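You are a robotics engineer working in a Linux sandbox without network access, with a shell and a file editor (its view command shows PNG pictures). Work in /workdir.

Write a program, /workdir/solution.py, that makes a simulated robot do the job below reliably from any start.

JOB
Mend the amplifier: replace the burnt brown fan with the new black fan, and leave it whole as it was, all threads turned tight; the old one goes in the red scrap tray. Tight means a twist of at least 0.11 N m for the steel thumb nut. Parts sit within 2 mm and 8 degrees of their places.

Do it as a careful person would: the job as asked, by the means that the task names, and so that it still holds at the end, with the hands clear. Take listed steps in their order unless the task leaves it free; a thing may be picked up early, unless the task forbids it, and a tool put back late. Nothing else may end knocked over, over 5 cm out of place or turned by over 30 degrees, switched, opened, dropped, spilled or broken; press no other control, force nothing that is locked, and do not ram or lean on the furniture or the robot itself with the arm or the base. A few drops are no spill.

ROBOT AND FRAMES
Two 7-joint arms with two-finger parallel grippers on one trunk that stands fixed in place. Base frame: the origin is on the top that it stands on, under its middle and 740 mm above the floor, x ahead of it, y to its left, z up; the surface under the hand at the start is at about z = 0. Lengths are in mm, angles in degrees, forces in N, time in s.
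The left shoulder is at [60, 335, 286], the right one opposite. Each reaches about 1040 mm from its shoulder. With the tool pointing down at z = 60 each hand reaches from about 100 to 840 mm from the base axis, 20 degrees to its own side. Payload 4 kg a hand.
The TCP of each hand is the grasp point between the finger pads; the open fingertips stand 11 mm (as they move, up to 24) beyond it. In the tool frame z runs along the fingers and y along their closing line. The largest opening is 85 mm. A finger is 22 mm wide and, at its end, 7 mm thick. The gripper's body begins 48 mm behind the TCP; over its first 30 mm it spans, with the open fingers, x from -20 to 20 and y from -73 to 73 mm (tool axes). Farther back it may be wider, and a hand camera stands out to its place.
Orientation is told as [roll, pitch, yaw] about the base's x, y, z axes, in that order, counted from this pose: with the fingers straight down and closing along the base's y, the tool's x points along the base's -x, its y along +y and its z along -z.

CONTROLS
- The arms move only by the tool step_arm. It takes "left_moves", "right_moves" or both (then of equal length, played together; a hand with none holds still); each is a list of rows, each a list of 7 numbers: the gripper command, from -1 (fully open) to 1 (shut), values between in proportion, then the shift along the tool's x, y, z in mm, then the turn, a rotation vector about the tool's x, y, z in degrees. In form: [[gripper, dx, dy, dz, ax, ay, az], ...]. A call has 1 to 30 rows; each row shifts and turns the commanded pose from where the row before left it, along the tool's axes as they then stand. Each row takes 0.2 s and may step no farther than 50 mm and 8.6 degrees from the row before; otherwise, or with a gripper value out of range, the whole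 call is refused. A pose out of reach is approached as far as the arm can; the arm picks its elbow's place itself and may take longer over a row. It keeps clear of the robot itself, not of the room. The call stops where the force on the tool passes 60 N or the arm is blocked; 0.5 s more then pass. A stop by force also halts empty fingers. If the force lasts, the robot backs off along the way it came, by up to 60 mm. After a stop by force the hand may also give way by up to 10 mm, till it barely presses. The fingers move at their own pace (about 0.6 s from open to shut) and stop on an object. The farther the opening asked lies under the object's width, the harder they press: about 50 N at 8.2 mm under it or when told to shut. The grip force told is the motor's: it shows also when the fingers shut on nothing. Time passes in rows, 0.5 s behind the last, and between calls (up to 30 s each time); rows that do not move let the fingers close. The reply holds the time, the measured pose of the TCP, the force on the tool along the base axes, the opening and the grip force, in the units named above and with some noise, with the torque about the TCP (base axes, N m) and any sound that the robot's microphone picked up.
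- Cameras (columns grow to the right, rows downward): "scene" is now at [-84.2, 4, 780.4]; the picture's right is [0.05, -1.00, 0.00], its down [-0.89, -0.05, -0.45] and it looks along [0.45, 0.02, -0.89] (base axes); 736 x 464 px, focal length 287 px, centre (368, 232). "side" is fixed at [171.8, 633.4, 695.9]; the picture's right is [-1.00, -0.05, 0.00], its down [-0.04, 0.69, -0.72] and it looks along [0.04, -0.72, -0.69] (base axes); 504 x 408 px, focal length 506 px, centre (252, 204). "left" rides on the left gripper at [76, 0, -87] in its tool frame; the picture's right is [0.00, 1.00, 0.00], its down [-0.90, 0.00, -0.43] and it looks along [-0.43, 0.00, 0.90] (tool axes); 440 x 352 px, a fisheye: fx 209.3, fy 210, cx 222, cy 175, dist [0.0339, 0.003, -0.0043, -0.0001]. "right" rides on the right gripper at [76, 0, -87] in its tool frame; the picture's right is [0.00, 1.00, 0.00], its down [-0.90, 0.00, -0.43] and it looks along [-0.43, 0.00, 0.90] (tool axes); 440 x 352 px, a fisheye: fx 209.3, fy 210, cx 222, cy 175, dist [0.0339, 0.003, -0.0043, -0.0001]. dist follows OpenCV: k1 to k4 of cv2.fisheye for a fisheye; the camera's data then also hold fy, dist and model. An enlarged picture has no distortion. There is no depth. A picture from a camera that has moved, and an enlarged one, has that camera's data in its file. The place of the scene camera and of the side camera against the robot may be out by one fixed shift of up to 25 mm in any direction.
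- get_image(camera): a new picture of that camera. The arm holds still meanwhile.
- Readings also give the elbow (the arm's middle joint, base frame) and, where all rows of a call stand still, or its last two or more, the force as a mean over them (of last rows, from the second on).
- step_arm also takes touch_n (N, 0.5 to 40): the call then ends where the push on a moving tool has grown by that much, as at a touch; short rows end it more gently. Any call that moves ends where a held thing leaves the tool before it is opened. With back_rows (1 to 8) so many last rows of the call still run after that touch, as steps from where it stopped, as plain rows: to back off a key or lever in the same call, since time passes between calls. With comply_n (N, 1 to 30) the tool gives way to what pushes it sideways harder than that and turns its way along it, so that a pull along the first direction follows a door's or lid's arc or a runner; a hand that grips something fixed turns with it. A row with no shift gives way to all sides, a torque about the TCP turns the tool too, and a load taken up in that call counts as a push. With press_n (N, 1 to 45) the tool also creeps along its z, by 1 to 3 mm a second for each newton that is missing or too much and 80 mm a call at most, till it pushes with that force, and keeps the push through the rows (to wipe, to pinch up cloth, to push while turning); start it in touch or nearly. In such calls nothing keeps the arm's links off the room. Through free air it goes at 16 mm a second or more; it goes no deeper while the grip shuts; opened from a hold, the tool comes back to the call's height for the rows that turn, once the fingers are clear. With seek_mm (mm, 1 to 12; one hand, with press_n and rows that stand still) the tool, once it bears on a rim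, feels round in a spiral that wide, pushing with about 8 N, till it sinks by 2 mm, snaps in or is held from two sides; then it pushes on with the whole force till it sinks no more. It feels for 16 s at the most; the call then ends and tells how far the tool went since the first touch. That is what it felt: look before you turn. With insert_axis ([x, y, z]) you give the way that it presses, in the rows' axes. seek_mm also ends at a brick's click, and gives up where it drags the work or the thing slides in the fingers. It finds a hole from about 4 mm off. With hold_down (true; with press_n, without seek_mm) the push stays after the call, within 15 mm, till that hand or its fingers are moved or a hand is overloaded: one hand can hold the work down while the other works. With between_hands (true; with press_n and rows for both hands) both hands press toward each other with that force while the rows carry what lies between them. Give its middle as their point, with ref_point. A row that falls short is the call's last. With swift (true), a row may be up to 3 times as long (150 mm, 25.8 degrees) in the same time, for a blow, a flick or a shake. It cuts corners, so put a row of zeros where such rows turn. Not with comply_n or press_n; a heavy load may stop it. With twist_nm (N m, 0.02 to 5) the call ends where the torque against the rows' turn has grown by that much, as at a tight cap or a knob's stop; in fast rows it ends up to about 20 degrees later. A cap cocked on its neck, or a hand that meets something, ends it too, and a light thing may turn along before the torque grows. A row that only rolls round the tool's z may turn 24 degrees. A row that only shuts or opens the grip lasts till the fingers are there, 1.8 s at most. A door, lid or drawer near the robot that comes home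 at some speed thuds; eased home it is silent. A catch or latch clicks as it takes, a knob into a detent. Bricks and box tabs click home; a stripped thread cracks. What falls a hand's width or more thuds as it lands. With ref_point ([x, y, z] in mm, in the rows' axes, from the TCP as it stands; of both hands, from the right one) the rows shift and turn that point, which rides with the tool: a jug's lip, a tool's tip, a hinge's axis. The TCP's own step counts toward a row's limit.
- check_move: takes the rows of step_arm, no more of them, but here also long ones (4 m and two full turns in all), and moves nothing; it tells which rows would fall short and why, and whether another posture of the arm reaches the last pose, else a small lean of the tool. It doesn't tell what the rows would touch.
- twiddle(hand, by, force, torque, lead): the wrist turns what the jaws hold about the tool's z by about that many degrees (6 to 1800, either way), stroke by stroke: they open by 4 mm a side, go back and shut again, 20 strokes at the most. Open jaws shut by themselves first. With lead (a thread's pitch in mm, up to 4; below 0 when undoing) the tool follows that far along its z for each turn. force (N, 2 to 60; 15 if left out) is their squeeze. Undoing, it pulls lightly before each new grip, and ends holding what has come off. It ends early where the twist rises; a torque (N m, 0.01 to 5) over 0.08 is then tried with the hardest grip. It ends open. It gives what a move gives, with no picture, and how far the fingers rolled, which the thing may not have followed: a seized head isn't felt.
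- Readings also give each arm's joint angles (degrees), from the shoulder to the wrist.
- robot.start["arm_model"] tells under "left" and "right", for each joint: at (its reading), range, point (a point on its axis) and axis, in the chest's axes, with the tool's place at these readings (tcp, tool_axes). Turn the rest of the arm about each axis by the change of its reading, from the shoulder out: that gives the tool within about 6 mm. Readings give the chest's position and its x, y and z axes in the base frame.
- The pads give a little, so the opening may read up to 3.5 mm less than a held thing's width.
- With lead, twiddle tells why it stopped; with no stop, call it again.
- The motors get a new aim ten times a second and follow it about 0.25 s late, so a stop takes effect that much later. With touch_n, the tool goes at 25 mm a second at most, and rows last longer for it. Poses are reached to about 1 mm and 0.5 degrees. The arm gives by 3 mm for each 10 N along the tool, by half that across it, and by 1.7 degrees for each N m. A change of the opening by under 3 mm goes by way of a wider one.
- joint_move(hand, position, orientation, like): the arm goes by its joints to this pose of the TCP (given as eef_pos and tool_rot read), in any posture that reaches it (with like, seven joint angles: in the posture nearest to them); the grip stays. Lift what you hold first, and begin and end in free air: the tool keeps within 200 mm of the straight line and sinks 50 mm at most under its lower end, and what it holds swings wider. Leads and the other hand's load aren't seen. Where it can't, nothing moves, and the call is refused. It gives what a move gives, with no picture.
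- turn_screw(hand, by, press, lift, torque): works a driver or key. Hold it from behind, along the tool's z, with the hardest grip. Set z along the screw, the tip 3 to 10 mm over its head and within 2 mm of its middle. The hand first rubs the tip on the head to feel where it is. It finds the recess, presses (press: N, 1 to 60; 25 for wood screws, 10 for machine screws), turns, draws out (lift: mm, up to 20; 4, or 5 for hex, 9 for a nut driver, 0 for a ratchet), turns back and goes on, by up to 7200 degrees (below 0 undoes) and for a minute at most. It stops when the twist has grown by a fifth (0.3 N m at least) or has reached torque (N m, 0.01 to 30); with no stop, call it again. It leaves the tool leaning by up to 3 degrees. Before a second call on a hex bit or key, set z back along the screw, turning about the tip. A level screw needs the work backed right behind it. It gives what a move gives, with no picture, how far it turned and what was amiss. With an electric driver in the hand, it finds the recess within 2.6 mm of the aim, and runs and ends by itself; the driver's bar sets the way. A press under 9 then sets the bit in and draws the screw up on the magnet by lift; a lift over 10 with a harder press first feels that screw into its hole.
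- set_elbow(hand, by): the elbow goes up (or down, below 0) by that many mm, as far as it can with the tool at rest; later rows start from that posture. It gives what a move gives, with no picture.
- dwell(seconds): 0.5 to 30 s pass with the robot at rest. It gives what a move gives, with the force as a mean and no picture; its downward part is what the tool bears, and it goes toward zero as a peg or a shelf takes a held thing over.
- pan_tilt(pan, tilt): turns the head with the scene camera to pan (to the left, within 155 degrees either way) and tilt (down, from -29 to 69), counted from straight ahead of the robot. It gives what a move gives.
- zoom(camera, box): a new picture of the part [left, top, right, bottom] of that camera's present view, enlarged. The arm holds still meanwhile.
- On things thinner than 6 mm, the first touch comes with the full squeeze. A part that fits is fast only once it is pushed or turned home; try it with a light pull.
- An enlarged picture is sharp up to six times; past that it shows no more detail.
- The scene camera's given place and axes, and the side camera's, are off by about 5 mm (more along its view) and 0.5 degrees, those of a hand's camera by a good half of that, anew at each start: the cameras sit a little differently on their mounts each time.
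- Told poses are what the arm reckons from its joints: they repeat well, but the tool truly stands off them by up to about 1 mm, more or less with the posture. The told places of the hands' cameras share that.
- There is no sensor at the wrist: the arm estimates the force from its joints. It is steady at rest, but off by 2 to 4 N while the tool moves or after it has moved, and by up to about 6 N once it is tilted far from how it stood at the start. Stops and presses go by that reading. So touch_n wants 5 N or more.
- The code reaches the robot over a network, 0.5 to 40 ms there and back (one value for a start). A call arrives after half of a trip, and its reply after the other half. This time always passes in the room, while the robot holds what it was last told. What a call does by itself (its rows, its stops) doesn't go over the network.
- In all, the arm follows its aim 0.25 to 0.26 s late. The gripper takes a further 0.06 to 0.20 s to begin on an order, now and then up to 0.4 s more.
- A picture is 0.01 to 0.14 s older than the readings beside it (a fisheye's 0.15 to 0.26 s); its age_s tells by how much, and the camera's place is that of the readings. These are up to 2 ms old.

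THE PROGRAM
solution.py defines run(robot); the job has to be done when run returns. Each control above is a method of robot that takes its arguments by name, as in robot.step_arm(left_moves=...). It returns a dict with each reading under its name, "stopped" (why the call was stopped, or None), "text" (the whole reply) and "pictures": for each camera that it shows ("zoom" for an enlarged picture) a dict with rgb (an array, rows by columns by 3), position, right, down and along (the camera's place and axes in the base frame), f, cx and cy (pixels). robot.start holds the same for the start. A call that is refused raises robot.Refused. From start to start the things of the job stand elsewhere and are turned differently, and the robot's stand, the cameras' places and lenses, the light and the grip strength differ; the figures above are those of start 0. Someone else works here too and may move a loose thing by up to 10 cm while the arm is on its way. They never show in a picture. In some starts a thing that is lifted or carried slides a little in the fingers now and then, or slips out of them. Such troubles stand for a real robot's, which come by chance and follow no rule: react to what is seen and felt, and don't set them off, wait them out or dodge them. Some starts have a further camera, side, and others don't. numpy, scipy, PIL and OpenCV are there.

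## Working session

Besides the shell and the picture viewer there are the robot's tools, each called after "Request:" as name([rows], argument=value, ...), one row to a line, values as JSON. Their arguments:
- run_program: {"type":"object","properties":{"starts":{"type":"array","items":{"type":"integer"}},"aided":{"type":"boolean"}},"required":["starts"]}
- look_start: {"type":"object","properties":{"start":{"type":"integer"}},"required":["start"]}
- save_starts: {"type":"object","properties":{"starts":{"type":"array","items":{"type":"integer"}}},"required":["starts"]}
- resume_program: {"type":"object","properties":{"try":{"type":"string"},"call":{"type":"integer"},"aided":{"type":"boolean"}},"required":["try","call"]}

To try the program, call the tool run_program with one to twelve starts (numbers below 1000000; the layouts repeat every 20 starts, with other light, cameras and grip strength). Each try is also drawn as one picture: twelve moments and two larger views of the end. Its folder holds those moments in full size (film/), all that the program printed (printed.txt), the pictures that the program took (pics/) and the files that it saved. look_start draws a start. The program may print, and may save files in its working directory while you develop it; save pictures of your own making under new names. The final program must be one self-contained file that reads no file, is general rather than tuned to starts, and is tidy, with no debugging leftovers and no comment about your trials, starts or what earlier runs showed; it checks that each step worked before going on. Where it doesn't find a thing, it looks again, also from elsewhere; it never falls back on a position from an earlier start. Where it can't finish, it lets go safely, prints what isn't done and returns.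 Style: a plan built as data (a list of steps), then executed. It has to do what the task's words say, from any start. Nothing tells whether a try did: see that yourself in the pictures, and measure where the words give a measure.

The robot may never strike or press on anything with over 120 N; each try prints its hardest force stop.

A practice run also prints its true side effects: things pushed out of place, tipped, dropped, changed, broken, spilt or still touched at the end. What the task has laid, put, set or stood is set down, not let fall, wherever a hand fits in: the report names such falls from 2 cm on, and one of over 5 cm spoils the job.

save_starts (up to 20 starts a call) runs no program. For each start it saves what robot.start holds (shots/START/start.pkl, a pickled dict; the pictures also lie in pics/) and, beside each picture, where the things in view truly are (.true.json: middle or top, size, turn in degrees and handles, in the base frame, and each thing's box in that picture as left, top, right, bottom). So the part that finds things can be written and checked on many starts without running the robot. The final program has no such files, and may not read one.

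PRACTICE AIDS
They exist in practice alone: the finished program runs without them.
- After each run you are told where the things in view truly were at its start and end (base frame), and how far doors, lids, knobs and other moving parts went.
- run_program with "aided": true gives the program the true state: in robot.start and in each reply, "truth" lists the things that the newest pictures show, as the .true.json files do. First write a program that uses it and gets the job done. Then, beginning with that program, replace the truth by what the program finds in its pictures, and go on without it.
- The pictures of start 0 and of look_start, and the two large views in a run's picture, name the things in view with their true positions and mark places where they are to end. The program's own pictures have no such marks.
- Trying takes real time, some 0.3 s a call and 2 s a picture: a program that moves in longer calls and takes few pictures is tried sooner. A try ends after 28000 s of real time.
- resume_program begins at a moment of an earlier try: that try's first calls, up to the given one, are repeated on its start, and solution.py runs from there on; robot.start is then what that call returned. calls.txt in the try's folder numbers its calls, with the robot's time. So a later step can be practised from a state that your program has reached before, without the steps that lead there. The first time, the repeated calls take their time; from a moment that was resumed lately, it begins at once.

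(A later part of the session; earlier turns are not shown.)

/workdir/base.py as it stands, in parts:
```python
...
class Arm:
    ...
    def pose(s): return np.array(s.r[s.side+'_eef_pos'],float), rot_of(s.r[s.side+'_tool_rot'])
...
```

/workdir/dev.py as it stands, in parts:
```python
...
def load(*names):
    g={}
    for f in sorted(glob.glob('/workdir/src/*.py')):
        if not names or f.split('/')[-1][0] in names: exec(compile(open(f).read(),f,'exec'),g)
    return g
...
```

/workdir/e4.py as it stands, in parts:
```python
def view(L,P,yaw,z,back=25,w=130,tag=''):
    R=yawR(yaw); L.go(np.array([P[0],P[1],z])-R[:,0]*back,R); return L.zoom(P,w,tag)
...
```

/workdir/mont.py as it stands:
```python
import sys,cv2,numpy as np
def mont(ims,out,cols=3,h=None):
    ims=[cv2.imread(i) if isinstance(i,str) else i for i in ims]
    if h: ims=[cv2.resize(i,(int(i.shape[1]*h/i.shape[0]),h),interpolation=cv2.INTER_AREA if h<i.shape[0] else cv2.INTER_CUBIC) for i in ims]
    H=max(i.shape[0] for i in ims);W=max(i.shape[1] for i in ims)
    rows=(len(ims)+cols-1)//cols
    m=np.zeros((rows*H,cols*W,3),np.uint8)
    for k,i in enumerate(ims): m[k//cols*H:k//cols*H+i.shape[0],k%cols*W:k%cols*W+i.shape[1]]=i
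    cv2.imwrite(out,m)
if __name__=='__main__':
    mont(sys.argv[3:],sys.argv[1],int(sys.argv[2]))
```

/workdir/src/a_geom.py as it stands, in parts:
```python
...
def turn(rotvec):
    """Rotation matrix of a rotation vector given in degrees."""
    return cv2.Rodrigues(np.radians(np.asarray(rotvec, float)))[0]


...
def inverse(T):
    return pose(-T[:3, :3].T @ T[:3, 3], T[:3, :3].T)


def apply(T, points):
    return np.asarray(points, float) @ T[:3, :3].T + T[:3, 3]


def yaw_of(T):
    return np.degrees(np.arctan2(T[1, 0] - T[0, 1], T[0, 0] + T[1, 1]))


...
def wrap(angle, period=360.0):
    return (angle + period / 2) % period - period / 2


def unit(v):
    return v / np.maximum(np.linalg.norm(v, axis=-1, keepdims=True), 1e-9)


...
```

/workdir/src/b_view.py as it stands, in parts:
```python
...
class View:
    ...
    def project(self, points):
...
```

View /workdir/start0/pics/000_scene.png

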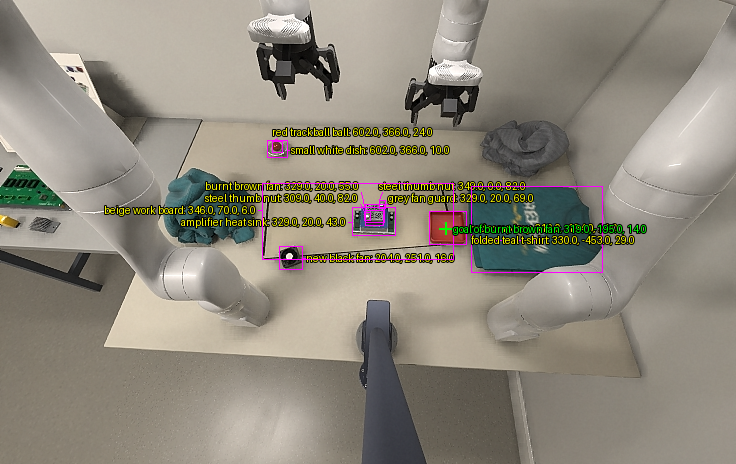

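```bash
cd /workdir; cat > t2.py <<'E'
from dev import *
L=pickle.load(open('runs/006_start0/log.pkl','rb'))
ims=[np.ascontiguousarray(L[i]['pic']['rgb'][:,:,::-1]) for i in (0,1,2,5,6,8,10,11,12)]
mont(ims,'v/a.png',3)
for i,l in enumerate(L): print(i,l['tag'],l['p'],l['gap'],l['pic']['f'])
L=pickle.load(open('runs/005_start0/log.pkl','rb'))
for i,l in enumerate(L): print(i,l['tag'],l['p'],l['gap'],l['pic']['f'])
E
python3 t2.py
```

```text
0 nut held [346.9   0.  124.6] 17.3 958.5
1 nuts [324.2 195.6  70.3] 85.1 650.4
2 guard on [301.2  21.2 114. ] 85.1 649.9
3 guard on [326.6  46.1 113.9] 85.1 651.0
4 guard on [351.2  21.6 114.3] 85.1 652.2
5 guard pre [325.4  20.3  86.4] 61.9 635.7
6 guard held [327.9  20.3 110.1] 50.0 647.5
7 guard aside [399.8 155.   59.8] 85.1 653.3
8 old on [302.1  19.8 111.6] 85.1 650.4
9 old on [326.5  45.5 112.1] 85.1 651.0
10 old held [326.9  19.  114.8] 50.0 641.8
11 tray [ 319.1 -169.5  115. ] 85.1 635.7
12 bare [351.5  21.6 109.8] 85.1 649.2
13 bare [326.4  46.5 110. ] 85.1 648.1
14 bare [301.5  21.2 110.2] 85.1 648.7
15 bare [308.4   3.6 110.2] 85.1 648.1
0 nut held [346.9   0.3 123.8] 17.3 957.3
1 nuts [332.3 187.5  82.5] 86.8 652.2
2 guard on [302.2  20.7 114.7] 85.1 651.0
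3 guard on [327.3  46.2 114.2] 85.1 651.0
4 guard on [352.3  21.5 114.4] 85.1 651.0
5 guard pre [349.2 174.1  86.5] 62.3 636.3
6 guard held [350.  173.9 109.1] 51.1 646.4
7 guard aside [404.2 154.8  50.7] 84.7 657.5
8 old on [301.9  21.3 111.5] 84.7 649.9
9 old on [327.4  46.  111.2] 84.7 649.9
10 old held [349.7 174.2 115.6] 0.0 643.6
11 tray [ 319.1 -169.   114.9] 85.1 636.3
12 bare [352.3  22.  108.8] 85.1 649.2
13 bare [327.2  46.3 109.5] 85.1 648.7
14 bare [302.3  21.7 109.5] 85.1 648.7
15 bare [309.6   4.1 109.7] 85.1 649.9
16 new [223.4 208.2  97.6] 85.1 622.2
17 new [223.  211.6  96.7] 85.1 625.9
```

View /workdir/v/a.png

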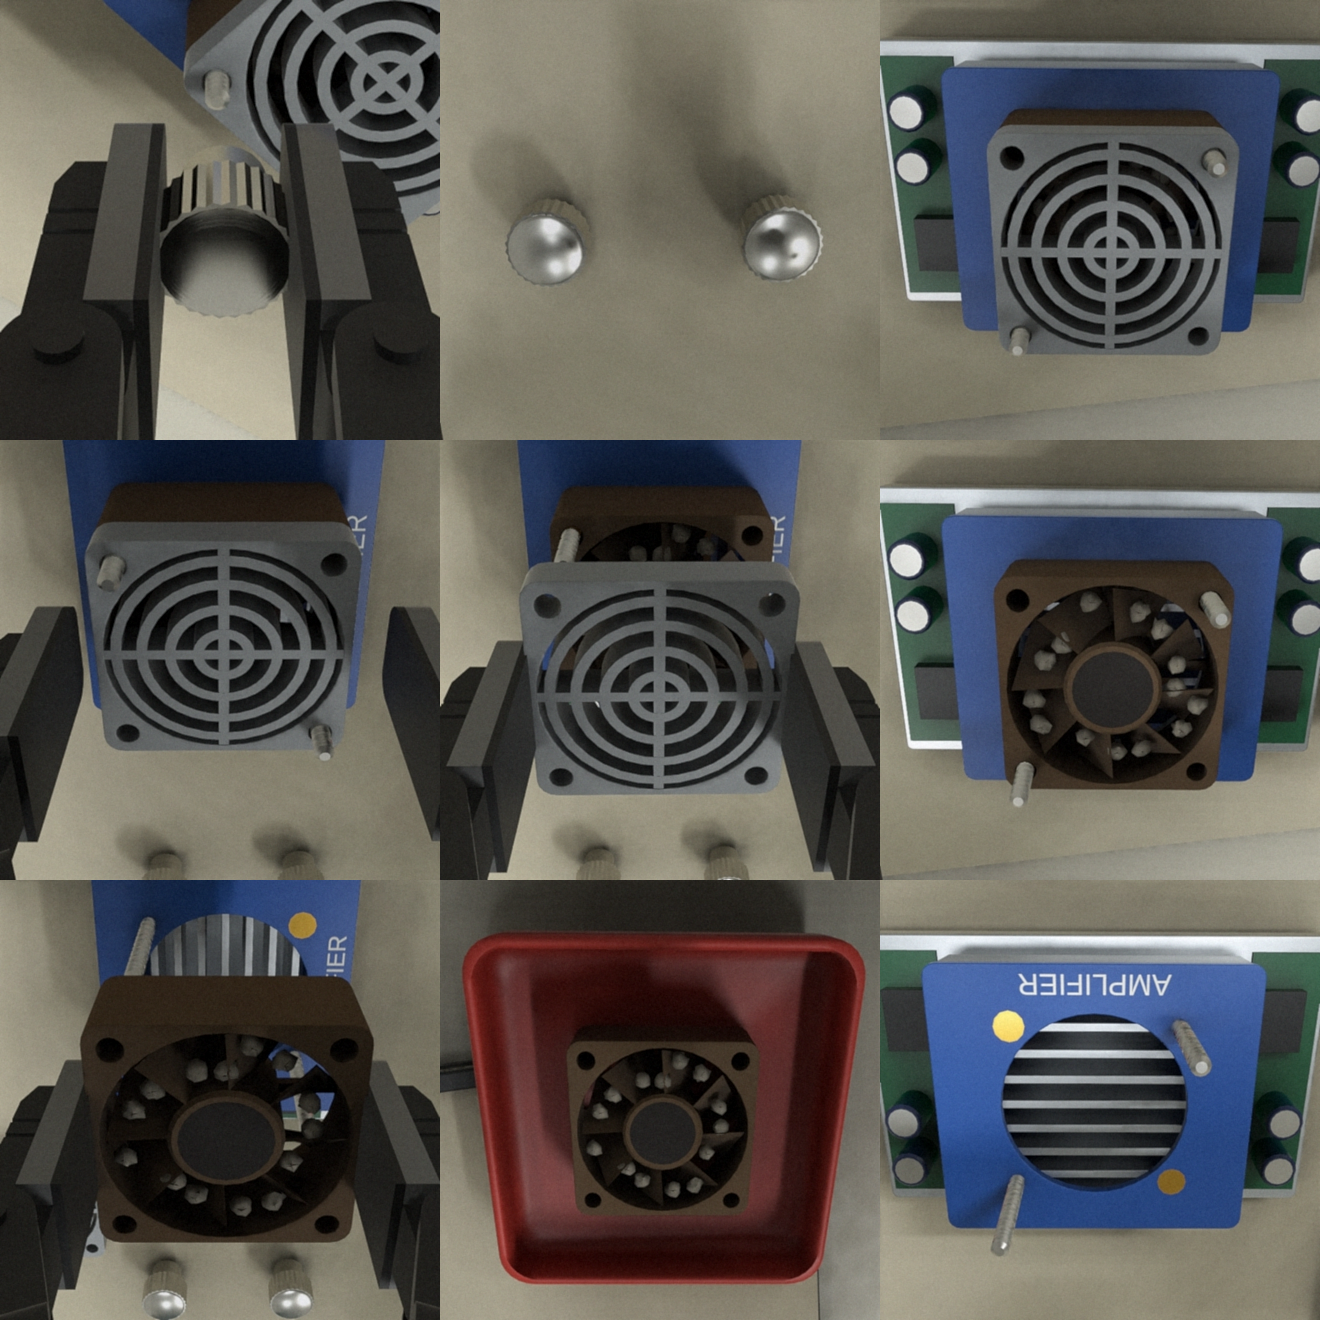

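```bash
cd /workdir; cat > t2.py <<'E'
from dev import *
ims=[]
for k in (3,6,9,16):
    L=pickle.load(open(f'runs/007_start{k}/log.pkl','rb'))
    ims+=[np.ascontiguousarray(L[i]['pic']['rgb'][:,:,::-1]) for i in (0,4,7)]
    if k==3:
        for i,l in enumerate(L): print(i,l['tag'],l.get('p'),l.get('gap'),l['pic']['f'])
mont(ims,'v/a.png',3,h=352)
E
python3 t2.py; cat e5.py
```

```text
0 amp right [353.1  20.  125.4] 85.2 648.1
1 amp right [328.5  -4.7 125.6] 85.2 647.5
2 amp right [303.9  20.2 125.4] 85.2 646.4
3 fingers right [303.9  20.2 125.4] 30.4 615.9
4 new right [361.7 195.4 110.7] 85.2 637.4
5 new right [379.3 212.7 110.6] 85.2 1116.9
6 tray right [ 318.8 -218.8  125. ] 85.2 533.9
7 wide [ 318.8 -218.8  125. ] None 209.3
8 scene None None 325.5
import os
def view(L,P,yaw,z,back=25,w=130,tag=''):
    R=yawR(yaw); L.go(np.array([P[0],P[1],z])-R[:,0]*back,R); return L.zoom(P,w,tag+' '+L.side)
def run(robot):
    L=Arm(robot,'left'); Rr=Arm(robot,'right')
    r=robot.start
    a=truth(r,'amplifier heat sink')[0]['centre']; f=truth(r,'new black fan')[0]['centre']; t=truth(r,'red scrap tray')[0]['centre']
    L.go([400,400,300])
    A=[a[0],a[1],60]
    Rr.go([A[0],A[1],250],yawR(-45))
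    for yaw in (0,-90,-180): view(Rr,A,yaw,125,tag='amp')
    Rr.grip(G(30)); Rr.zoom(Rr.p,130,'fingers right'); Rr.grip(-1)
    Rr.go([f[0],f[1],130],yawR(-135))
    view(Rr,f,-135,110,tag='new')
    Rr.go([f[0],f[1],110],yawR(-90)); Rr.zoom(f,80,'new right')
    view(Rr,t,-90,125,tag='tray',w=150)
    r=robot.get_image(camera='right'); LOG.append(dict(tag='wide',pic=r['pictures']['right'],p=Rr.pose()[0],R=Rr.pose()[1],truth=r['truth']))
    Rr.go([380,-380,250])
    r=robot.get_image(camera='scene'); LOG.append(dict(tag='scene',pic=r['pictures']['scene'],truth=r['truth']))
    pickle.dump(LOG,open('log.pkl','wb'))
    Rr.show('end')
```

View /workdir/v/a.png

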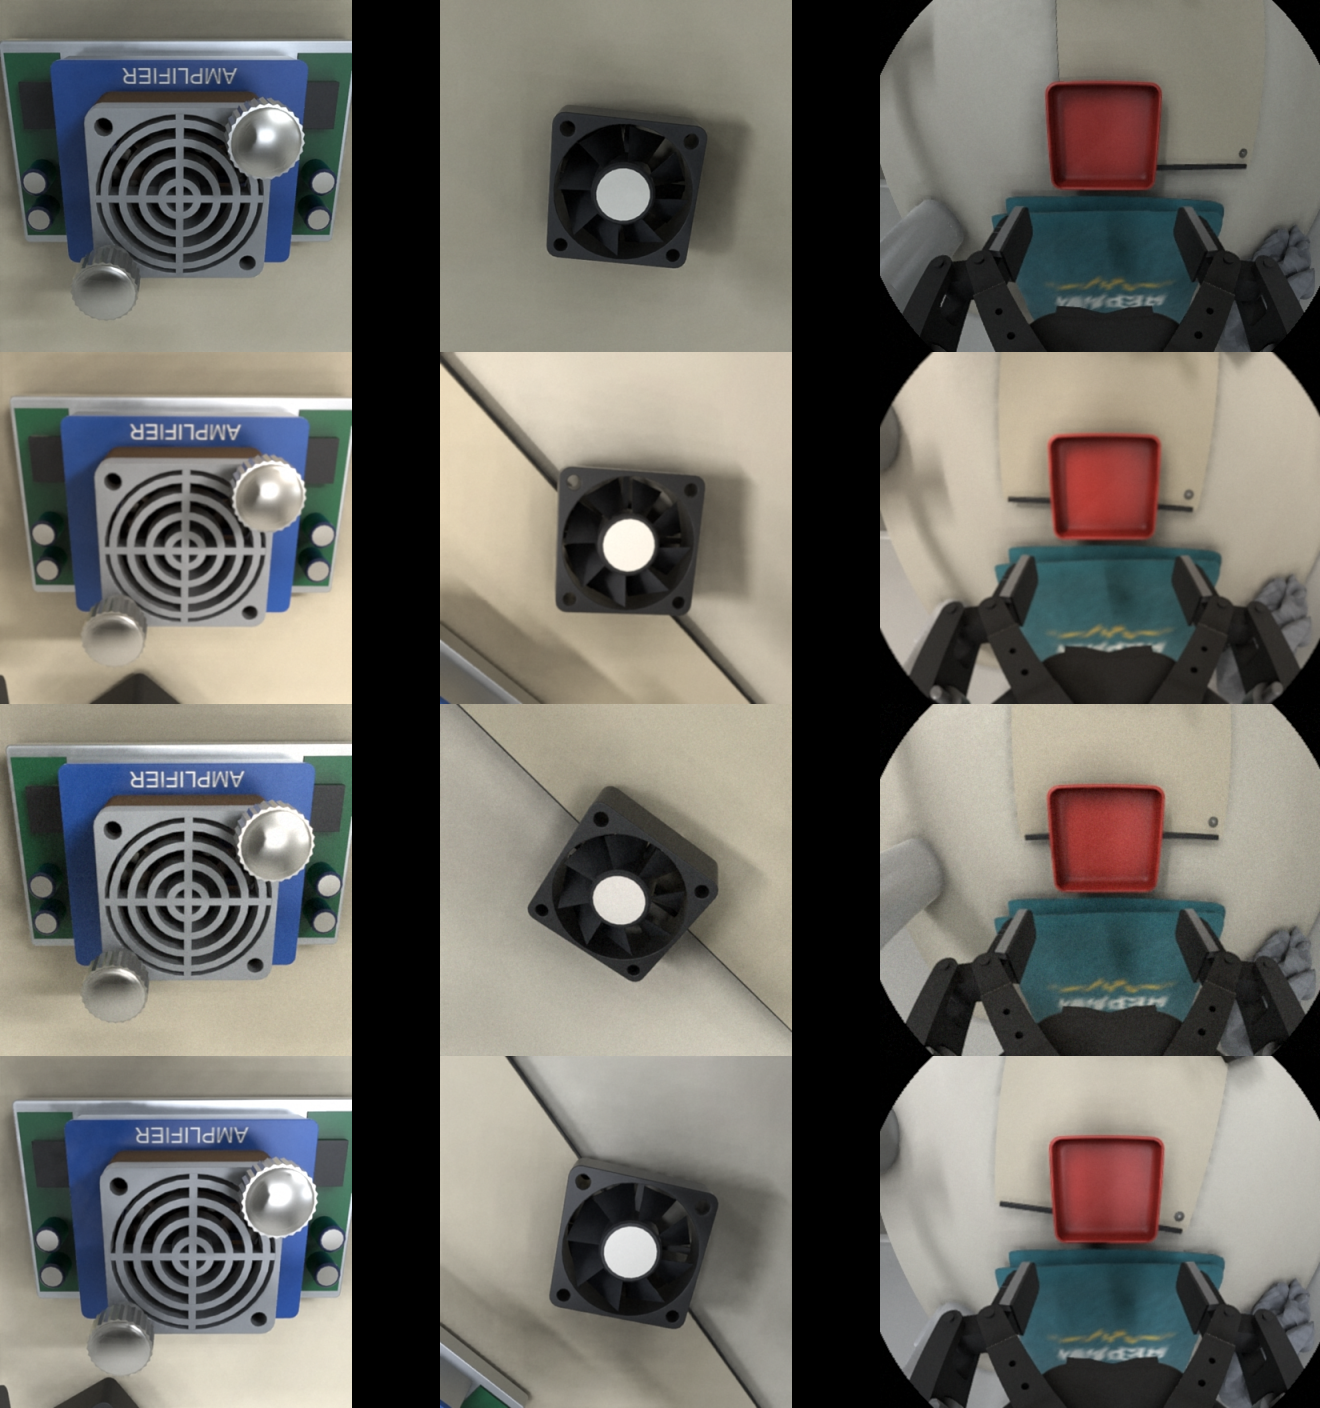

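```bash
cd /workdir; cat > tab2.py <<'E'
import json,pickle,glob,numpy as np
for s in range(20):
    d=pickle.load(open(f'shots/{s}/start.pkl','rb'))
    T={}
    for f in sorted(glob.glob(f'shots/{s}/pics/*.true.json')):
        for t in json.load(open(f))['things']:
            if 'centre' in t: T.setdefault(t['name'],t)
    f=lambda n:(('%s y%d t%d'%([int(v) for v in T[n]['centre']],T[n]['yaw'] or 0,T[n]['tilt'] or 0)) if n in T else '-').replace(', ',',')
    print(s,'amp',f('amplifier heat sink'),'fan',f('new black fan'),'tray',f('red scrap tray'),'board',f('beige work board'),'L',[int(v) for v in d['left_eef_pos']],'R',[int(v) for v in d['right_eef_pos']],'side' in d['pictures'])
d=pickle.load(open('shots/0/start.pkl','rb')); print(d.keys()); print(d['arm_model'])
E
python3 tab2.py
```

```text
0 amp [329,20,43] y-90 t0 fan [204,251,16] y114 t11 tray [319,-194,21] y-90 t3 board [346,70,6] y-82 t0 L [427, 171, 371] R [447, -110, 298] True
1 amp [329,20,43] y-90 t0 fan [191,212,15] y-36 t8 tray [319,-194,20] y-90 t3 board [311,40,6] y-92 t0 L [339, 162, 380] R [442, -126, 295] True
2 amp [329,-80,43] y-90 t0 fan [426,116,17] y-167 t0 tray [319,-294,21] y-90 t3 board [355,-39,6] y-94 t0 L [365, 89, 359] R [378, -261, 360] True
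3 amp [329,20,43] y-90 t0 fan [380,213,17] y39 t0 tray [319,-194,20] y-90 t3 board [381,46,6] y-88 t0 L [404, 218, 301] R [420, -187, 315] True
4 amp [329,20,43] y-90 t0 fan [237,182,17] y46 t11 tray [319,-194,20] y-90 t3 board [360,48,6] y-86 t0 L [416, 195, 352] R [441, -127, 328] True
5 amp [329,70,43] y-90 t0 fan [345,211,17] y-134 t0 tray [319,-144,21] y-90 t3 board [343,98,6] y-88 t0 L [389, 243, 294] R [451, -89, 295] True
6 amp [329,120,43] y-90 t0 fan [446,99,16] y41 t10 tray [319,-94,21] y-90 t3 board [332,161,6] y-93 t0 L [443, 388, 325] R [368, -78, 354] True
7 amp [329,-30,43] y-90 t0 fan [397,193,17] y-87 t0 tray [495,13,16] y-3 t5 board [364,12,6] y-83 t0 L [336, 168, 384] R [419, -187, 332] True
8 amp [329,70,43] y-90 t0 fan [234,146,17] y-69 t0 tray [319,-145,21] y-90 t2 board [323,98,6] y-101 t0 L [437, 322, 293] R [361, -104, 361] True
9 amp [329,-80,43] y-90 t0 fan [222,6,16] y-169 t13 tray [319,-295,22] y-90 t0 board [336,-18,6] y-90 t0 L [451, 85, 349] R [436, -323, 295] True
10 amp [329,-80,43] y-90 t0 fan [390,209,20] y136 t5 tray [319,-294,21] y-90 t3 board [374,-48,6] y-93 t0 L [367, 80, 361] R [451, -303, 305] True
11 amp [329,120,43] y-90 t0 fan [202,158,16] y163 t11 tray [319,-95,18] y-90 t0 board [319,120,6] y-90 t0 L [368, 275, 355] R [375, -12, 363] True
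12 amp [329,20,43] y-90 t0 fan [401,194,17] y103 t0 tray [319,-194,21] y-90 t4 board [351,72,6] y-87 t0 L [404, 219, 355] R [431, -157, 302] True
13 amp [329,20,43] y-90 t0 fan [234,124,17] y-156 t0 tray [319,-194,21] y-90 t3 board [316,60,6] y-83 t0 L [426, 170, 335] R [410, -206, 377] True
14 amp [329,20,43] y-90 t0 fan [384,245,17] y-36 t0 tray [319,-194,21] y-90 t3 board [363,53,6] y-89 t0 L [464, 280, 336] R [504, -202, 283] True
15 amp [329,20,43] y-90 t0 fan [400,183,17] y-155 t0 tray [319,-194,21] y-90 t3 board [345,52,6] y-97 t0 L [504, 202, 281] R [353, -130, 389] True
16 amp [329,120,43] y-90 t0 fan [446,77,17] y-147 t0 tray [319,-95,21] y-90 t3 board [349,146,6] y-99 t0 L [479, 379, 316] R [373, -42, 319] True
17 amp [329,20,43] y-90 t0 fan [198,168,10] y31 t0 tray [319,-194,21] y-90 t3 board [364,60,6] y-95 t0 L [328, 183, 381] R [426, -172, 286] True
18 amp [329,20,43] y-90 t0 fan [432,111,17] y-134 t0 tray [319,-194,20] y-90 t3 board [322,39,6] y-91 t0 L [419, 189, 356] R [438, -137, 348] True
19 amp [329,70,43] y-90 t0 fan [388,243,17] y14 t0 tray [319,-145,22] y-90 t0 board [304,132,6] y-91 t0 L [498, 357, 353] R [373, -46, 300] True
dict_keys(['stopped', 'text', 'time', 'left_eef_pos', 'left_tool_rot', 'left_wrist_force', 'left_wrist_torque', 'left_finger_gap', 'left_grasp_force', 'left_joint angles', 'left_elbow', 'right_eef_pos', 'right_tool_rot', 'right_wrist_force', 'right_wrist_torque', 'right_finger_gap', 'right_grasp_force', 'right_joint angles', 'right_elbow', 'chest position', 'chest axes', 'head pan, tilt', 'pictures', 'arm_model'])
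{'left': {'at': [-3.12, 14.74, -35.36, 80.46, 8.52, 87.37, 148.26], 'range': [[-175.0, 175.0], [-126.0, 126.0], [-175.0, 175.0], [2.0, 145.0], [-175.0, 175.0], [-117.0, 117.0], [-175.0, 175.0]], 'point': [[60.0, 330.0, -128.3], [59.7, 335.4, 0.0], [112.8, 344.6, 203.5], [163.0, 342.2, 407.9], [336.8, 227.3, 399.6], [426.8, 171.6, 394.9], [427.0, 171.4, 227.5]], 'axis': [[0.0, 0.0, -1.0], [-0.0545, 0.9985, 0.0], [0.254, 0.0139, 0.9671], [0.5144, 0.8448, -0.1472], [0.8498, -0.5252, -0.0443], [0.5257, 0.8507, 0.0007], [0.0018, -0.0003, -1.0]], 'slides': [False, False, False, False, False, False, False], 'tcp': [427.2, 171.3, 85.4], 'tool_axes': [[-1.0, -0.0004, -0.0018], [-0.0004, 1.0, -0.0003], [0.0018, -0.0003, -1.0]]}, 'right': {'at': [7.46, 22.46, -32.57, 83.88, 12.33, 76.93, 139.15], 'range': [[-175.0, 175.0], [-126.0, 126.0], [-175.0, 175.0], [2.0, 145.0], [-175.0, 175.0], [-117.0, 117.0], [-175.0, 175.0]], 'point': [[60.0, -330.0, -128.3], [60.7, -335.3, 0.0], [141.2, -331.2, 194.5], [217.1, -315.9, 390.2], [367.2, -178.3, 345.3], [445.3, -110.7, 321.8], [446.1, -110.4, 154.4]], 'axis': [[0.0, 0.0, 1.0], [-0.1298, 0.9915, 0.0], [-0.3788, -0.0496, -0.9242], [-0.6027, 0.771, 0.2057], [-0.7387, -0.6366, 0.2217], [-0.6533, 0.7571, -0.0026], [-0.0051, -0.001, 1.0]], 'slides': [False, False, False, False, False, False, False], 'tcp': [446.8, -110.3, 12.3], 'tool_axes': [[-1.0, 0.0011, -0.0051], [0.0011, 1.0, 0.001], [0.0051, 0.001, -1.0]]}}
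```

```bash
cd /workdir; cat > t2.py <<'E'
from dev import *
import json
ims=[]
for s in range(20):
    d=pickle.load(open(f'shots/{s}/start.pkl','rb'))
    p=d['pictures']['scene']
    g=load('a','b'); v=g['View'](p)
    xs=np.arange(620,100,-2.);ys=np.arange(480,-380,-2.)
    Y,X=np.meshgrid(ys,xs); P=np.stack([X,Y,0*X+15],-1); px=v.project(P).astype(np.float32)
    ims.append(cv2.remap(p['rgb'][:,:,::-1].copy(),px,None,cv2.INTER_CUBIC))
mont(ims,'v/a.png',4)
E
python3 t2.py
```

```text
(no output)
```

View /workdir/v/a.png

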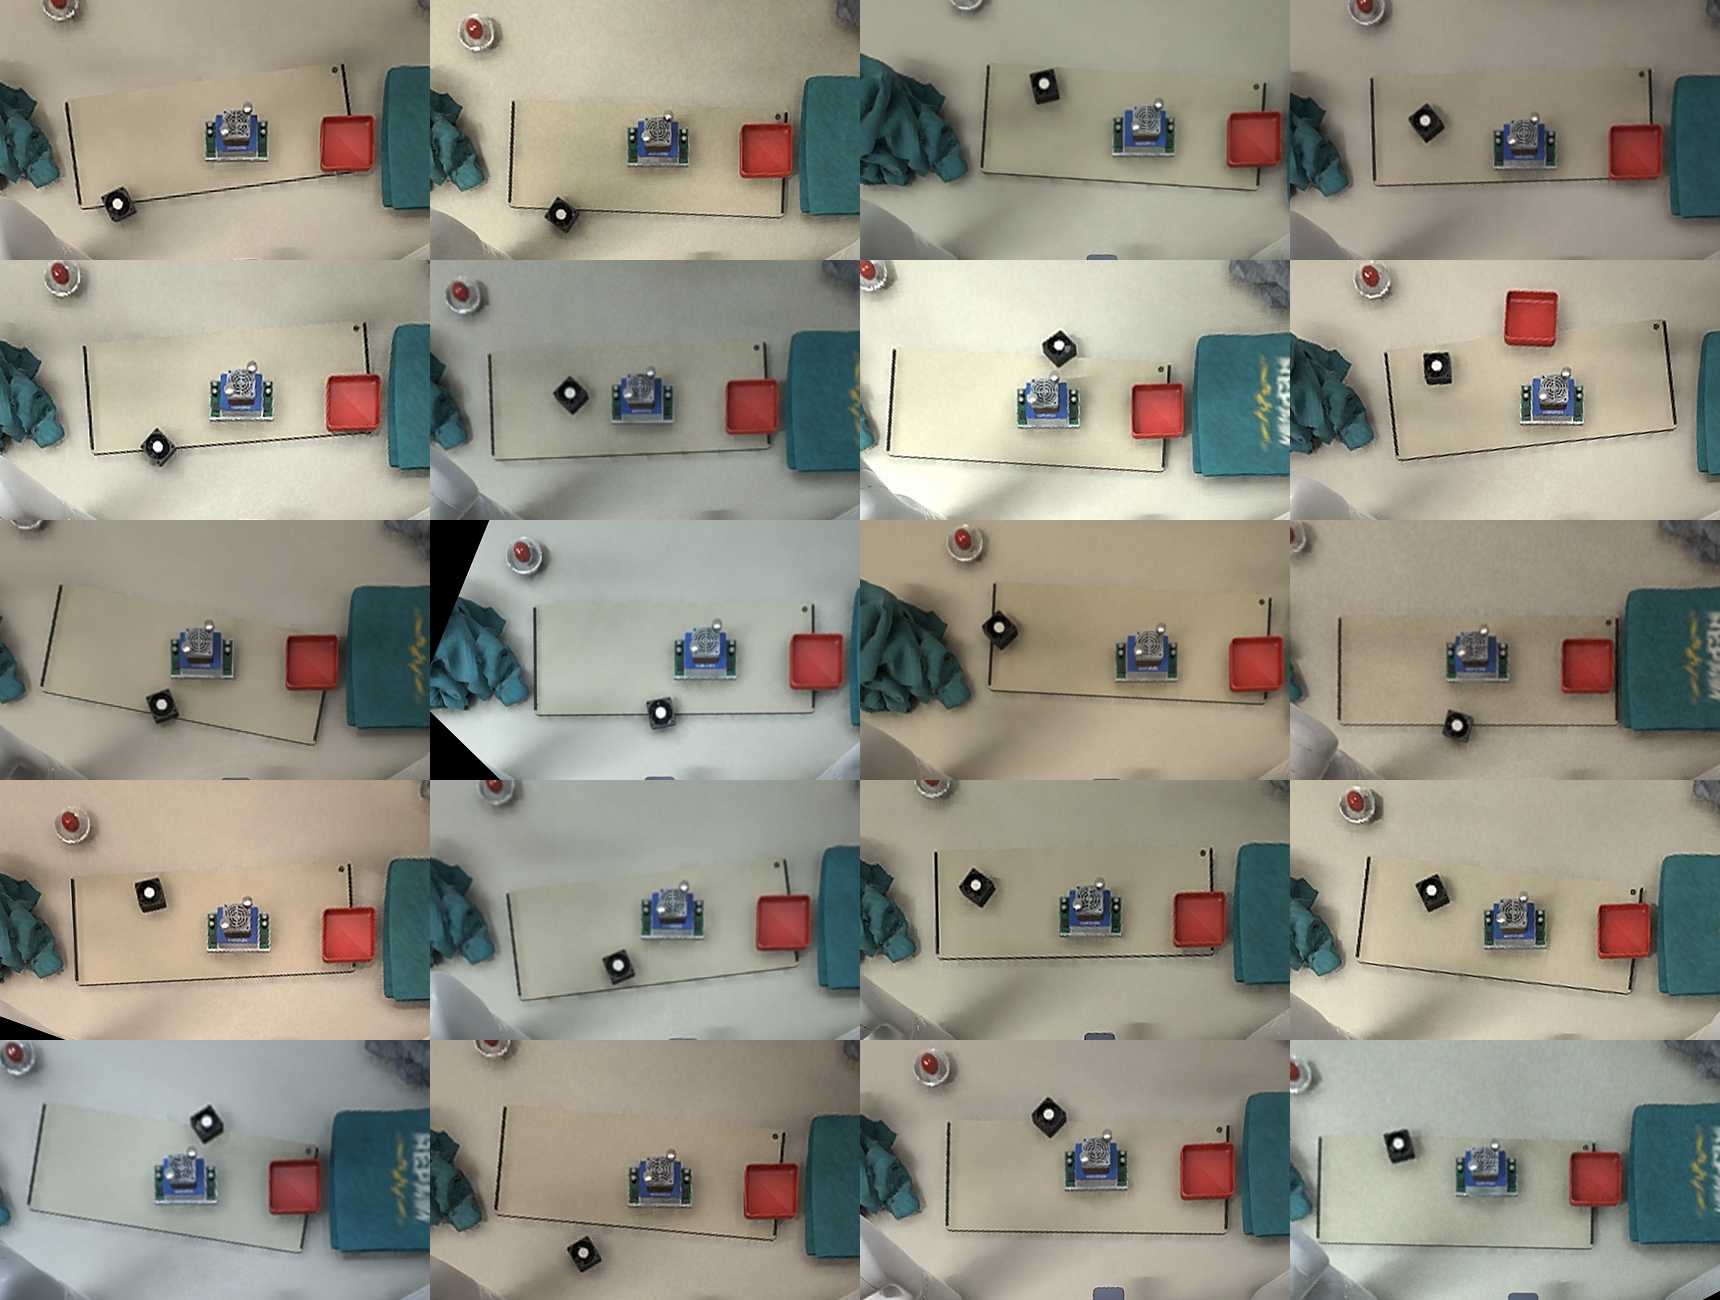

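```bash
cd /workdir; cat > src/b_view.py <<'E'


# ---------------------------------------------------------------- pictures

CHANNELS = {
    "light": lambda c: c.mean(2),
    "blue": lambda c: c[..., 2] - c[..., :2].max(2),
    "red": lambda c: c[..., 0] - c[..., 1:].max(2),
    "yellow": lambda c: c[..., :2].mean(2) - c[..., 2],
}
DARK = 25.0  # added to a brightness before it divides a contrast


class View:
    """A picture with its camera; `mount` corrects the camera's told place."""

    def __init__(self, picture, mount=np.eye(4), hidden_by=()):
        self.rgb = cv2.GaussianBlur(np.asarray(picture["rgb"], np.float32), (0, 0), 0.7)
        axes = np.array([picture["right"], picture["down"], picture["along"]], float).T
        self.told = pose(picture["position"], Rotation.from_matrix(axes).as_matrix())
        self.camera = mount @ self.told
        self.eye = self.camera[:3, 3]
        self.focal = np.array([picture["f"], picture.get("fy", picture["f"])], float)
        self.centre = np.array([picture["cx"], picture["cy"]], float) - 0.5
        self.size = np.array(self.rgb.shape[1::-1])
        self.fisheye = picture["dist"] if picture.get("model") == "fisheye" else None
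        self.hidden_by = list(hidden_by)
        self.channels = {name: make(self.rgb) for name, make in CHANNELS.items()}

    def project(self, points):
        c = (np.asarray(points, float) - self.eye) @ self.camera[:3, :3]
        if self.fisheye is None:
            flat = c[..., :2] / np.maximum(c[..., 2:], 1.0)
        else:
            angle = np.arctan2(np.linalg.norm(c[..., :2], axis=-1, keepdims=True), c[..., 2:])
            bent = angle * (1 + sum(k * angle ** (2 * i + 2) for i, k in enumerate(self.fisheye)))
            flat = unit(c[..., :2]) * np.where(angle < 1.05, bent, 9.0)
        return self.centre + self.focal * flat

    def shows(self, pixels, margin=0.0):
        return ((pixels >= margin) & (pixels <= self.size - 1 - margin)).all(-1)

    def pixel_size(self, point):
        return np.linalg.norm(self.eye - point) / self.focal[0]

    def plan(self, middle, half, cell):
        """The picture laid out on the level plane through `middle`.

        Gives the cells' points, which of them are seen, and each channel's relative slope there.
        """
        ticks = np.arange(-np.ceil(half / cell), np.ceil(half / cell) + 1) * cell
        x, y = np.meshgrid(ticks, ticks)
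        points = np.asarray(middle, float) + np.stack([x, y, 0 * x], -1)
        pixels = self.project(points).astype(np.float32)
        seen = self.shows(pixels) & ~blocked(self.eye, points.reshape(-1, 3), self.hidden_by).reshape(x.shape)
        rgb = cv2.GaussianBlur(self.rgb, (0, 0), max(0.3, 0.5 * cell / self.pixel_size(middle)))
        rgb = cv2.remap(rgb, pixels, None, cv2.INTER_LINEAR, borderMode=cv2.BORDER_REPLICATE)
        light = cv2.GaussianBlur(rgb.mean(2), (0, 0), 1.0) + DARK
        slopes = {name: (cv2.Sobel(make(rgb), -1, 1, 0) + 1j * cv2.Sobel(make(rgb), -1, 0, 1)) * seen / (4 * light)
                  for name, make in CHANNELS.items()}
        return points, seen, slopes


def box_distance(points, box):
    """Distance of points from a box (pose, low corner, high corner); negative inside it."""
    T, low, high = box
    local = apply(inverse(T), points)
    beyond = np.maximum(low - local, local - high)
    return np.linalg.norm(np.maximum(beyond, 0), axis=-1) + np.minimum(beyond.max(-1), 0)


def blocked(eye, points, boxes):
    """Which points lie behind one of the boxes, seen from eye."""
    hidden = np.zeros(len(points), bool)
    for T, low, high in boxes:
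        back = inverse(T)
        start = apply(back, points)
        ray = apply(back, eye) - start
        ray[np.abs(ray) < 1e-9] = 1e-9
        a, b = (np.asarray(low) - start) / ray, (np.asarray(high) - start) / ray
        enter, leave = np.minimum(a, b).max(1), np.maximum(a, b).min(1)
        hidden |= (enter < leave) & (leave > 0) & (enter < 1)
    return hidden


# ---------------------------------------------------------------- finding edge models in pictures

class Edges:
    """Points along level edges of a part, with their outward directions.

    sign: how the channel changes going outward (0: either way).
    wall: the height of the wall below the edge; where that wall faces the camera, the
    outline is its foot (a wall of None hides the point there instead).
    """

    def __init__(self, outline, z, channel, sign, wall=0.0):
        points, outward = outline
        self.points = np.c_[points, np.full(len(points), float(z))]
        self.outward = np.c_[outward, np.zeros(len(points))]
        self.channel, self.sign, self.wall = channel, sign, wall

    def seen_from(self, eye):
        """Points, directions along the edge and directions across it, in the part's frame."""
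        points = self.points.copy()
        facing = ((eye - points) * self.outward).sum(1) > 0
        keep = ~facing if self.wall is None else np.ones(len(points), bool)
        points[facing, 2] -= self.wall or 0.0
        return points[keep], np.cross(UP, self.outward[keep]), self.outward[keep]


def circle(radius, count, centre=(0, 0), inward=False, bars=0.0):
    angle = (np.arange(count) + 0.5) * 2 * np.pi / count
    outward = np.c_[np.cos(angle), np.sin(angle)]
    keep = np.abs(outward * radius).min(1) >= bars
    return (outward * radius + centre)[keep], (-outward if inward else outward)[keep]


def rectangle(half_x, half_y, corner, pitch=2.5):
    points, outward = [], []
    for axis, (across, along) in enumerate([(half_x, half_y), (half_y, half_x)]):
        for side in (-1, 1):
            for t in np.linspace(corner - along, along - corner, int(2 * (along - corner) / pitch) + 1):
                points.append(np.roll([side * across, t], axis))
                outward.append(np.roll([side, 0.0], axis))
    return np.array(points), np.array(outward)


def joined(outlines):
    return tuple(np.concatenate(part) for part in zip(*outlines))


def search(view, model, turns, middle, radius, count=1):
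    """The poses around `middle`, at its height, at which the model's edges best match the picture.

    turns: the orientations to try. Gives (merit, pose) pairs, the best first.
    """
    middle = np.asarray(middle, float)
    cell = max(1.0, 0.8 * view.pixel_size(middle))
    extent = max(np.linalg.norm(edges.points, axis=1).max() for edges in model) + 20
    points, seen, slopes = view.plan(middle, radius + extent, cell)
    fields = {}
    for channel, signed in {(edges.channel, edges.sign != 0) for edges in model}:
        slope = slopes[channel] / (np.abs(slopes[channel]) + 0.08)
        slope = slope if signed else slope ** 2 / (np.abs(slope) + 1e-9)
        fields[channel, signed] = np.fft.fft2(slope)
    ray = view.eye - middle
    best, which = np.full(seen.shape, -1.0), np.zeros(seen.shape, int)
    for i, R in enumerate(turns):
        stencils, total = {key: np.zeros(seen.shape, complex) for key in fields}, 0
        for edges in model:
            local, along, across = (v @ R.T for v in edges.seen_from(ray @ R))
            flat = (local - np.outer(local[:, 2] / (ray[2] - local[:, 2]), ray - 0 * local[:1].sum(0))
                    + local * (local[:, 2:] / (ray[2] - local[:, 2:])))
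            along, across = (v - np.outer(v[:, 2] / ray[2], ray) for v in (along, across))
            normal = 1j * (along[:, 0] + 1j * along[:, 1])
            normal *= np.sign((normal.conj() * (across[:, 0] + 1j * across[:, 1])).real) / (np.abs(normal) + 1e-9)
            column, row = np.round(flat[:, :2] / cell).astype(int).T
            np.add.at(stencils[edges.channel, edges.sign != 0], (row, column),
                      normal * edges.sign if edges.sign else normal ** 2)
            total += len(local)
        merit = np.fft.ifft2(sum(fields[key] * np.fft.fft2(stencils[key]).conj() for key in fields)).real / total
        which[merit > best], best = i, np.maximum(best, merit)
    best[np.linalg.norm(points - middle, axis=-1) > radius] = -1
    found = []
    for _ in range(count):
        at = np.unravel_index(best.argmax(), best.shape)
        if best[at] > 0:
            found.append((float(best[at]), pose(points[at], turns[which[at]])))
        best[np.linalg.norm(points - points[at], axis=-1) < 0.5 * extent] = -1
    return found


def match_edges(view, model, T, reach, boxes):
    """For each visible model point: the point, the picture's normal, and where the edge really is."""
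    found, expected = [np.zeros((0, 8))], 0
    eye = apply(inverse(T), view.eye)
    for edges in model:
        local, along, across = edges.seen_from(eye)
        points = apply(T, local)
        pixels = view.project(points)
        along, across = (view.project(apply(T, local + 0.1 * v)) - pixels for v in (along, across))
        normal = unit(np.c_[along[:, 1], -along[:, 0]])
        per_mm = 10 * (normal * across).sum(1)
        normal *= np.sign(per_mm)[:, None]
        keep = view.shows(pixels, 3) & ~blocked(view.eye, points, boxes) & (np.abs(per_mm) > 0.05)
        if not keep.any():
            continue
        local, pixels, normal, per_mm = local[keep], pixels[keep], normal[keep], np.abs(per_mm[keep])
        expected += len(local)
        span = max(2.0, reach * float(np.median(per_mm)))
        steps = np.arange(-np.ceil(span) - 1.5, np.ceil(span) + 1.6, 0.5)
        side = np.c_[-normal[:, 1], normal[:, 0]]
        at = (pixels[:, None, None] + steps[:, None, None] * normal[:, None, None]
              + np.array([-1.5, 0, 1.5])[:, None] * side[:, None, None])
        profile, light = (map_coordinates(view.channels[name], [at[..., 1], at[..., 0]], order=1, mode="nearest")
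                          .mean(2) for name in (edges.channel, "light"))
        slope = (profile[:, 4:] - profile[:, :-4]) / (light.mean(1, keepdims=True) + DARK)
        slope = slope * edges.sign if edges.sign else np.abs(slope)
        steps = steps[2:-2]
        peak = (slope[:, 1:-1] >= slope[:, :-2]) & (slope[:, 1:-1] >= slope[:, 2:])
        merit = np.sqrt(np.maximum(slope[:, 1:-1], 0)) * peak * np.exp(-0.5 * (steps[1:-1] / span) ** 2)
        best = merit.argmax(1) + 1
        rows = np.arange(len(best))
        before, top, after = slope[rows, best - 1], slope[rows, best], slope[rows, best + 1]
        shift = steps[best] + 0.25 * (before - after) / np.minimum(before - 2 * top + after, -1e-9)
        good = (merit.max(1) > 0) & (top > 0.03)
        target = (pixels * normal).sum(1) + shift
        found.append(np.c_[local, normal, target, per_mm, np.minimum(top / 0.15, 1.0)][good])
    return np.concatenate(found), expected


def fit(view, model, guess, slack, reaches=(3, 2, 1.2, 0.7, 0.5), own=()):
    """Pose that lays the model's edges on those in the view, and the share of edges that agree.

    slack: how far the pose may be expected to lie from the guess (mm, then degrees, base axes).
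    own: boxes (low corner, high corner) in the model's frame that hide parts of it.
    """
    def posed(q):
        return pose(guess[:3, 3] + q[:3], turn(q[3:]) @ guess[:3, :3])

    def misses(q):
        return ((view.project(apply(posed(q), m[:, :3])) * m[:, 3:5]).sum(1) - m[:, 5]) / m[:, 6]

    q, prior = np.zeros(6), np.diag(1.0 / np.square(slack))
    for reach in reaches:
        T = posed(q)
        m, expected = match_edges(view, model, T, reach, view.hidden_by + [(T, *box) for box in own])
        if len(m) < 12:
            return guess, 0.0
        miss = misses(q)
        slopes = np.stack([(misses(q + 0.01 * d) - miss) / 0.01 for d in np.eye(6)], 1)
        step = np.zeros(6)
        for scale in np.array([1.0, 0.6, 0.4, 0.3, 0.25]) * reach:
            weight = m[:, 7] / (1 + ((miss + slopes @ step) / scale) ** 2) ** 2 / reach ** 2
            step = -np.linalg.solve((slopes.T * weight) @ slopes + prior,
                                    (slopes.T * weight) @ miss + prior @ q)
        q = q + step
    return posed(q), float((np.abs(misses(q)) < 0.3).sum() / max(expected, 40))
E
python3 - <<'E'
import re
s=open('/workdir/src/b_view.py').read()
old=s[s.index("            flat = (local - np.outer"):s.index("            along, across = (v - np.outer")]
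s=s.replace(old,"            flat = local + (local - ray) * local[:, 2:] / (ray[2] - local[:, 2:])\n")
open('/workdir/src/b_view.py','w').write(s)
E
cat > t1.py <<'E'
from dev import *
import json,time
g=load('a','b'); globals().update(g)
C=[(20,20),(20,-20),(-20,20),(-20,-20)]
PL=[Edges(rectangle(34,39,4),0,'blue',-1,2.5)]
FA=[Edges(circle(9.1,48),0,'light',-1),Edges(circle(23.4,48),0,'light',1),Edges(joined([circle(2.4,8,c) for c in C]),0,'light',1),Edges(rectangle(25,25,4),0,'light',1,20)]
TR=[Edges(rectangle(50,50,10),0,'red',-1,None)]
for s in range(20):
    d=pickle.load(open(f'shots/{s}/start.pkl','rb')); v=View(d['pictures']['scene'])
    T={t['name']:t for t in json.load(open(f'shots/{s}/pics/000_scene.true.json'))['things']}
    o=[];t0=time.time()
    for m,sym,z,n in ((PL,180,45,'amplifier heat sink'),(FA,90,27,'new black fan'),(TR,90,30,'red scrap tray')):
        r=search(v,m,[turn([0,0,a]) for a in np.arange(0,sym,10)],[380,0,z],450,2)
        o.append('%s y%4.0f %.2f (%.2f)'%(np.round(r[0][1][:2,3]-T[n]['centre'][:2]),wrap(yaw_of(r[0][1])-T[n]['yaw']-90,sym),r[0][0],r[1][0]))
    print(s,' | '.join(o),round(time.time()-t0,1))
E
python3 t1.py
```

```text
0 [ 12. -13.] y   0 0.63 (0.36) | [ 6. -9.] y   6 0.69 (0.36) | [ 12. -15.] y   0 0.76 (0.46) 0.7
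1 [0. 5.] y   0 0.62 (0.34) | [-3.  4.] y   6 0.69 (0.35) | [-6.  7.] y   0 0.78 (0.43) 1.1
2 [18. -6.] y   0 0.59 (0.26) | [19. -6.] y  -3 0.72 (0.33) | [18. -7.] y   0 0.73 (0.39) 1.4
3 [-7. -7.] y   0 0.60 (0.32) | [-7. -6.] y   1 0.70 (0.36) | [ -8. -12.] y   0 0.74 (0.42) 0.8
4 [ 10. -22.] y   0 0.59 (0.33) | [  7. -19.] y   4 0.73 (0.37) | [ 10. -29.] y   0 0.78 (0.44) 0.6
5 [  3. -13.] y   0 0.58 (0.27) | [  4. -14.] y   4 0.65 (0.40) | [  1. -15.] y   0 0.77 (0.41) 0.8
6 [ -4. -14.] y   0 0.57 (0.29) | [ -4. -17.] y  -1 0.64 (0.43) | [ -3. -17.] y   0 0.76 (0.47) 0.8
7 [  3. -14.] y   0 0.60 (0.34) | [ 5. -9.] y  -3 0.76 (0.36) | [ -1. -13.] y   3 0.75 (0.39) 0.7
8 [15.  7.] y   0 0.58 (0.29) | [13.  9.] y  -1 0.75 (0.41) | [11.  6.] y   0 0.75 (0.42) 0.8
9 [12. 10.] y   0 0.59 (0.30) | [10. 14.] y  -1 0.69 (0.39) | [14.  9.] y   0 0.73 (0.40) 1.2
10 [  7. -12.] y   0 0.60 (0.32) | [  9. -10.] y  -6 0.67 (0.34) | [  7. -13.] y   0 0.73 (0.41) 1.4
11 [  7. -13.] y   0 0.59 (0.35) | [  2. -13.] y  -3 0.68 (0.41) | [  4. -16.] y   0 0.76 (0.45) 0.7
12 [-14. -15.] y   0 0.65 (0.37) | [-11. -16.] y  -3 0.74 (0.37) | [-12. -19.] y   0 0.78 (0.45) 0.6
13 [ 14. -24.] y   0 0.58 (0.26) | [ 13. -22.] y  -4 0.71 (0.34) | [ 10. -27.] y   0 0.77 (0.42) 0.7
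14 [19. -0.] y   0 0.60 (0.32) | [21. -1.] y  -4 0.66 (0.40) | [16.  0.] y   0 0.76 (0.44) 0.6
15 [-6. 12.] y   0 0.63 (0.34) | [-6. 11.] y  -5 0.71 (0.38) | [-6. 12.] y   0 0.78 (0.45) 0.7
16 [ 4. -9.] y   0 0.56 (0.27) | [ 4. -9.] y  -3 0.64 (0.44) | [  1. -13.] y   0 0.77 (0.44) 0.5
17 [-3.  2.] y   0 0.62 (0.35) | [-6.  3.] y  -1 0.73 (0.33) | [-6. -3.] y   0 0.74 (0.47) 0.5
18 [ 32. -12.] y   0 0.59 (0.33) | [ 32. -10.] y   4 0.67 (0.35) | [ 34. -14.] y   0 0.75 (0.42) 0.9
19 [18. 19.] y   0 0.59 (0.29) | [21. 17.] y   6 0.68 (0.40) | [18. 19.] y   0 0.79 (0.44) 0.7
```

```bash
cd /workdir; cat > t2.py <<'E'
from dev import *
g=load('a','b'); globals().update(g)
ims=[]
def crop(l,P,w,circs):
    v=View(l['pic']); c=v.project(np.array(P,float)); h=w/v.pixel_size(np.array(P,float)); S=220/h
    M=np.array([[S,0,220-S*c[0]],[0,S,220-S*c[1]]])
    im=cv2.warpAffine((255*(l['pic']['rgb'][:,:,::-1]/255)**.8).astype(np.uint8),M,(440,440),flags=cv2.INTER_CUBIC)
    ims.append(im)
L=pickle.load(open('runs/006_start0/log.pkl','rb'))
crop(L[0],L[0]['p']+[0,0,-14],15,[])
for t in L[1]['truth']:
    if t['name']=='steel thumb nut': crop(L[1],t['centre'],15,[])
for k in (3,6,9):
    L=pickle.load(open(f'runs/007_start{k}/log.pkl','rb'))
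    for t in L[0]['truth']:
        if t['name']=='steel thumb nut': crop(L[0],t['centre'],17,[])
mont(ims,'v/a.png',3)
E
python3 t2.py
```

```text
(no output)
```

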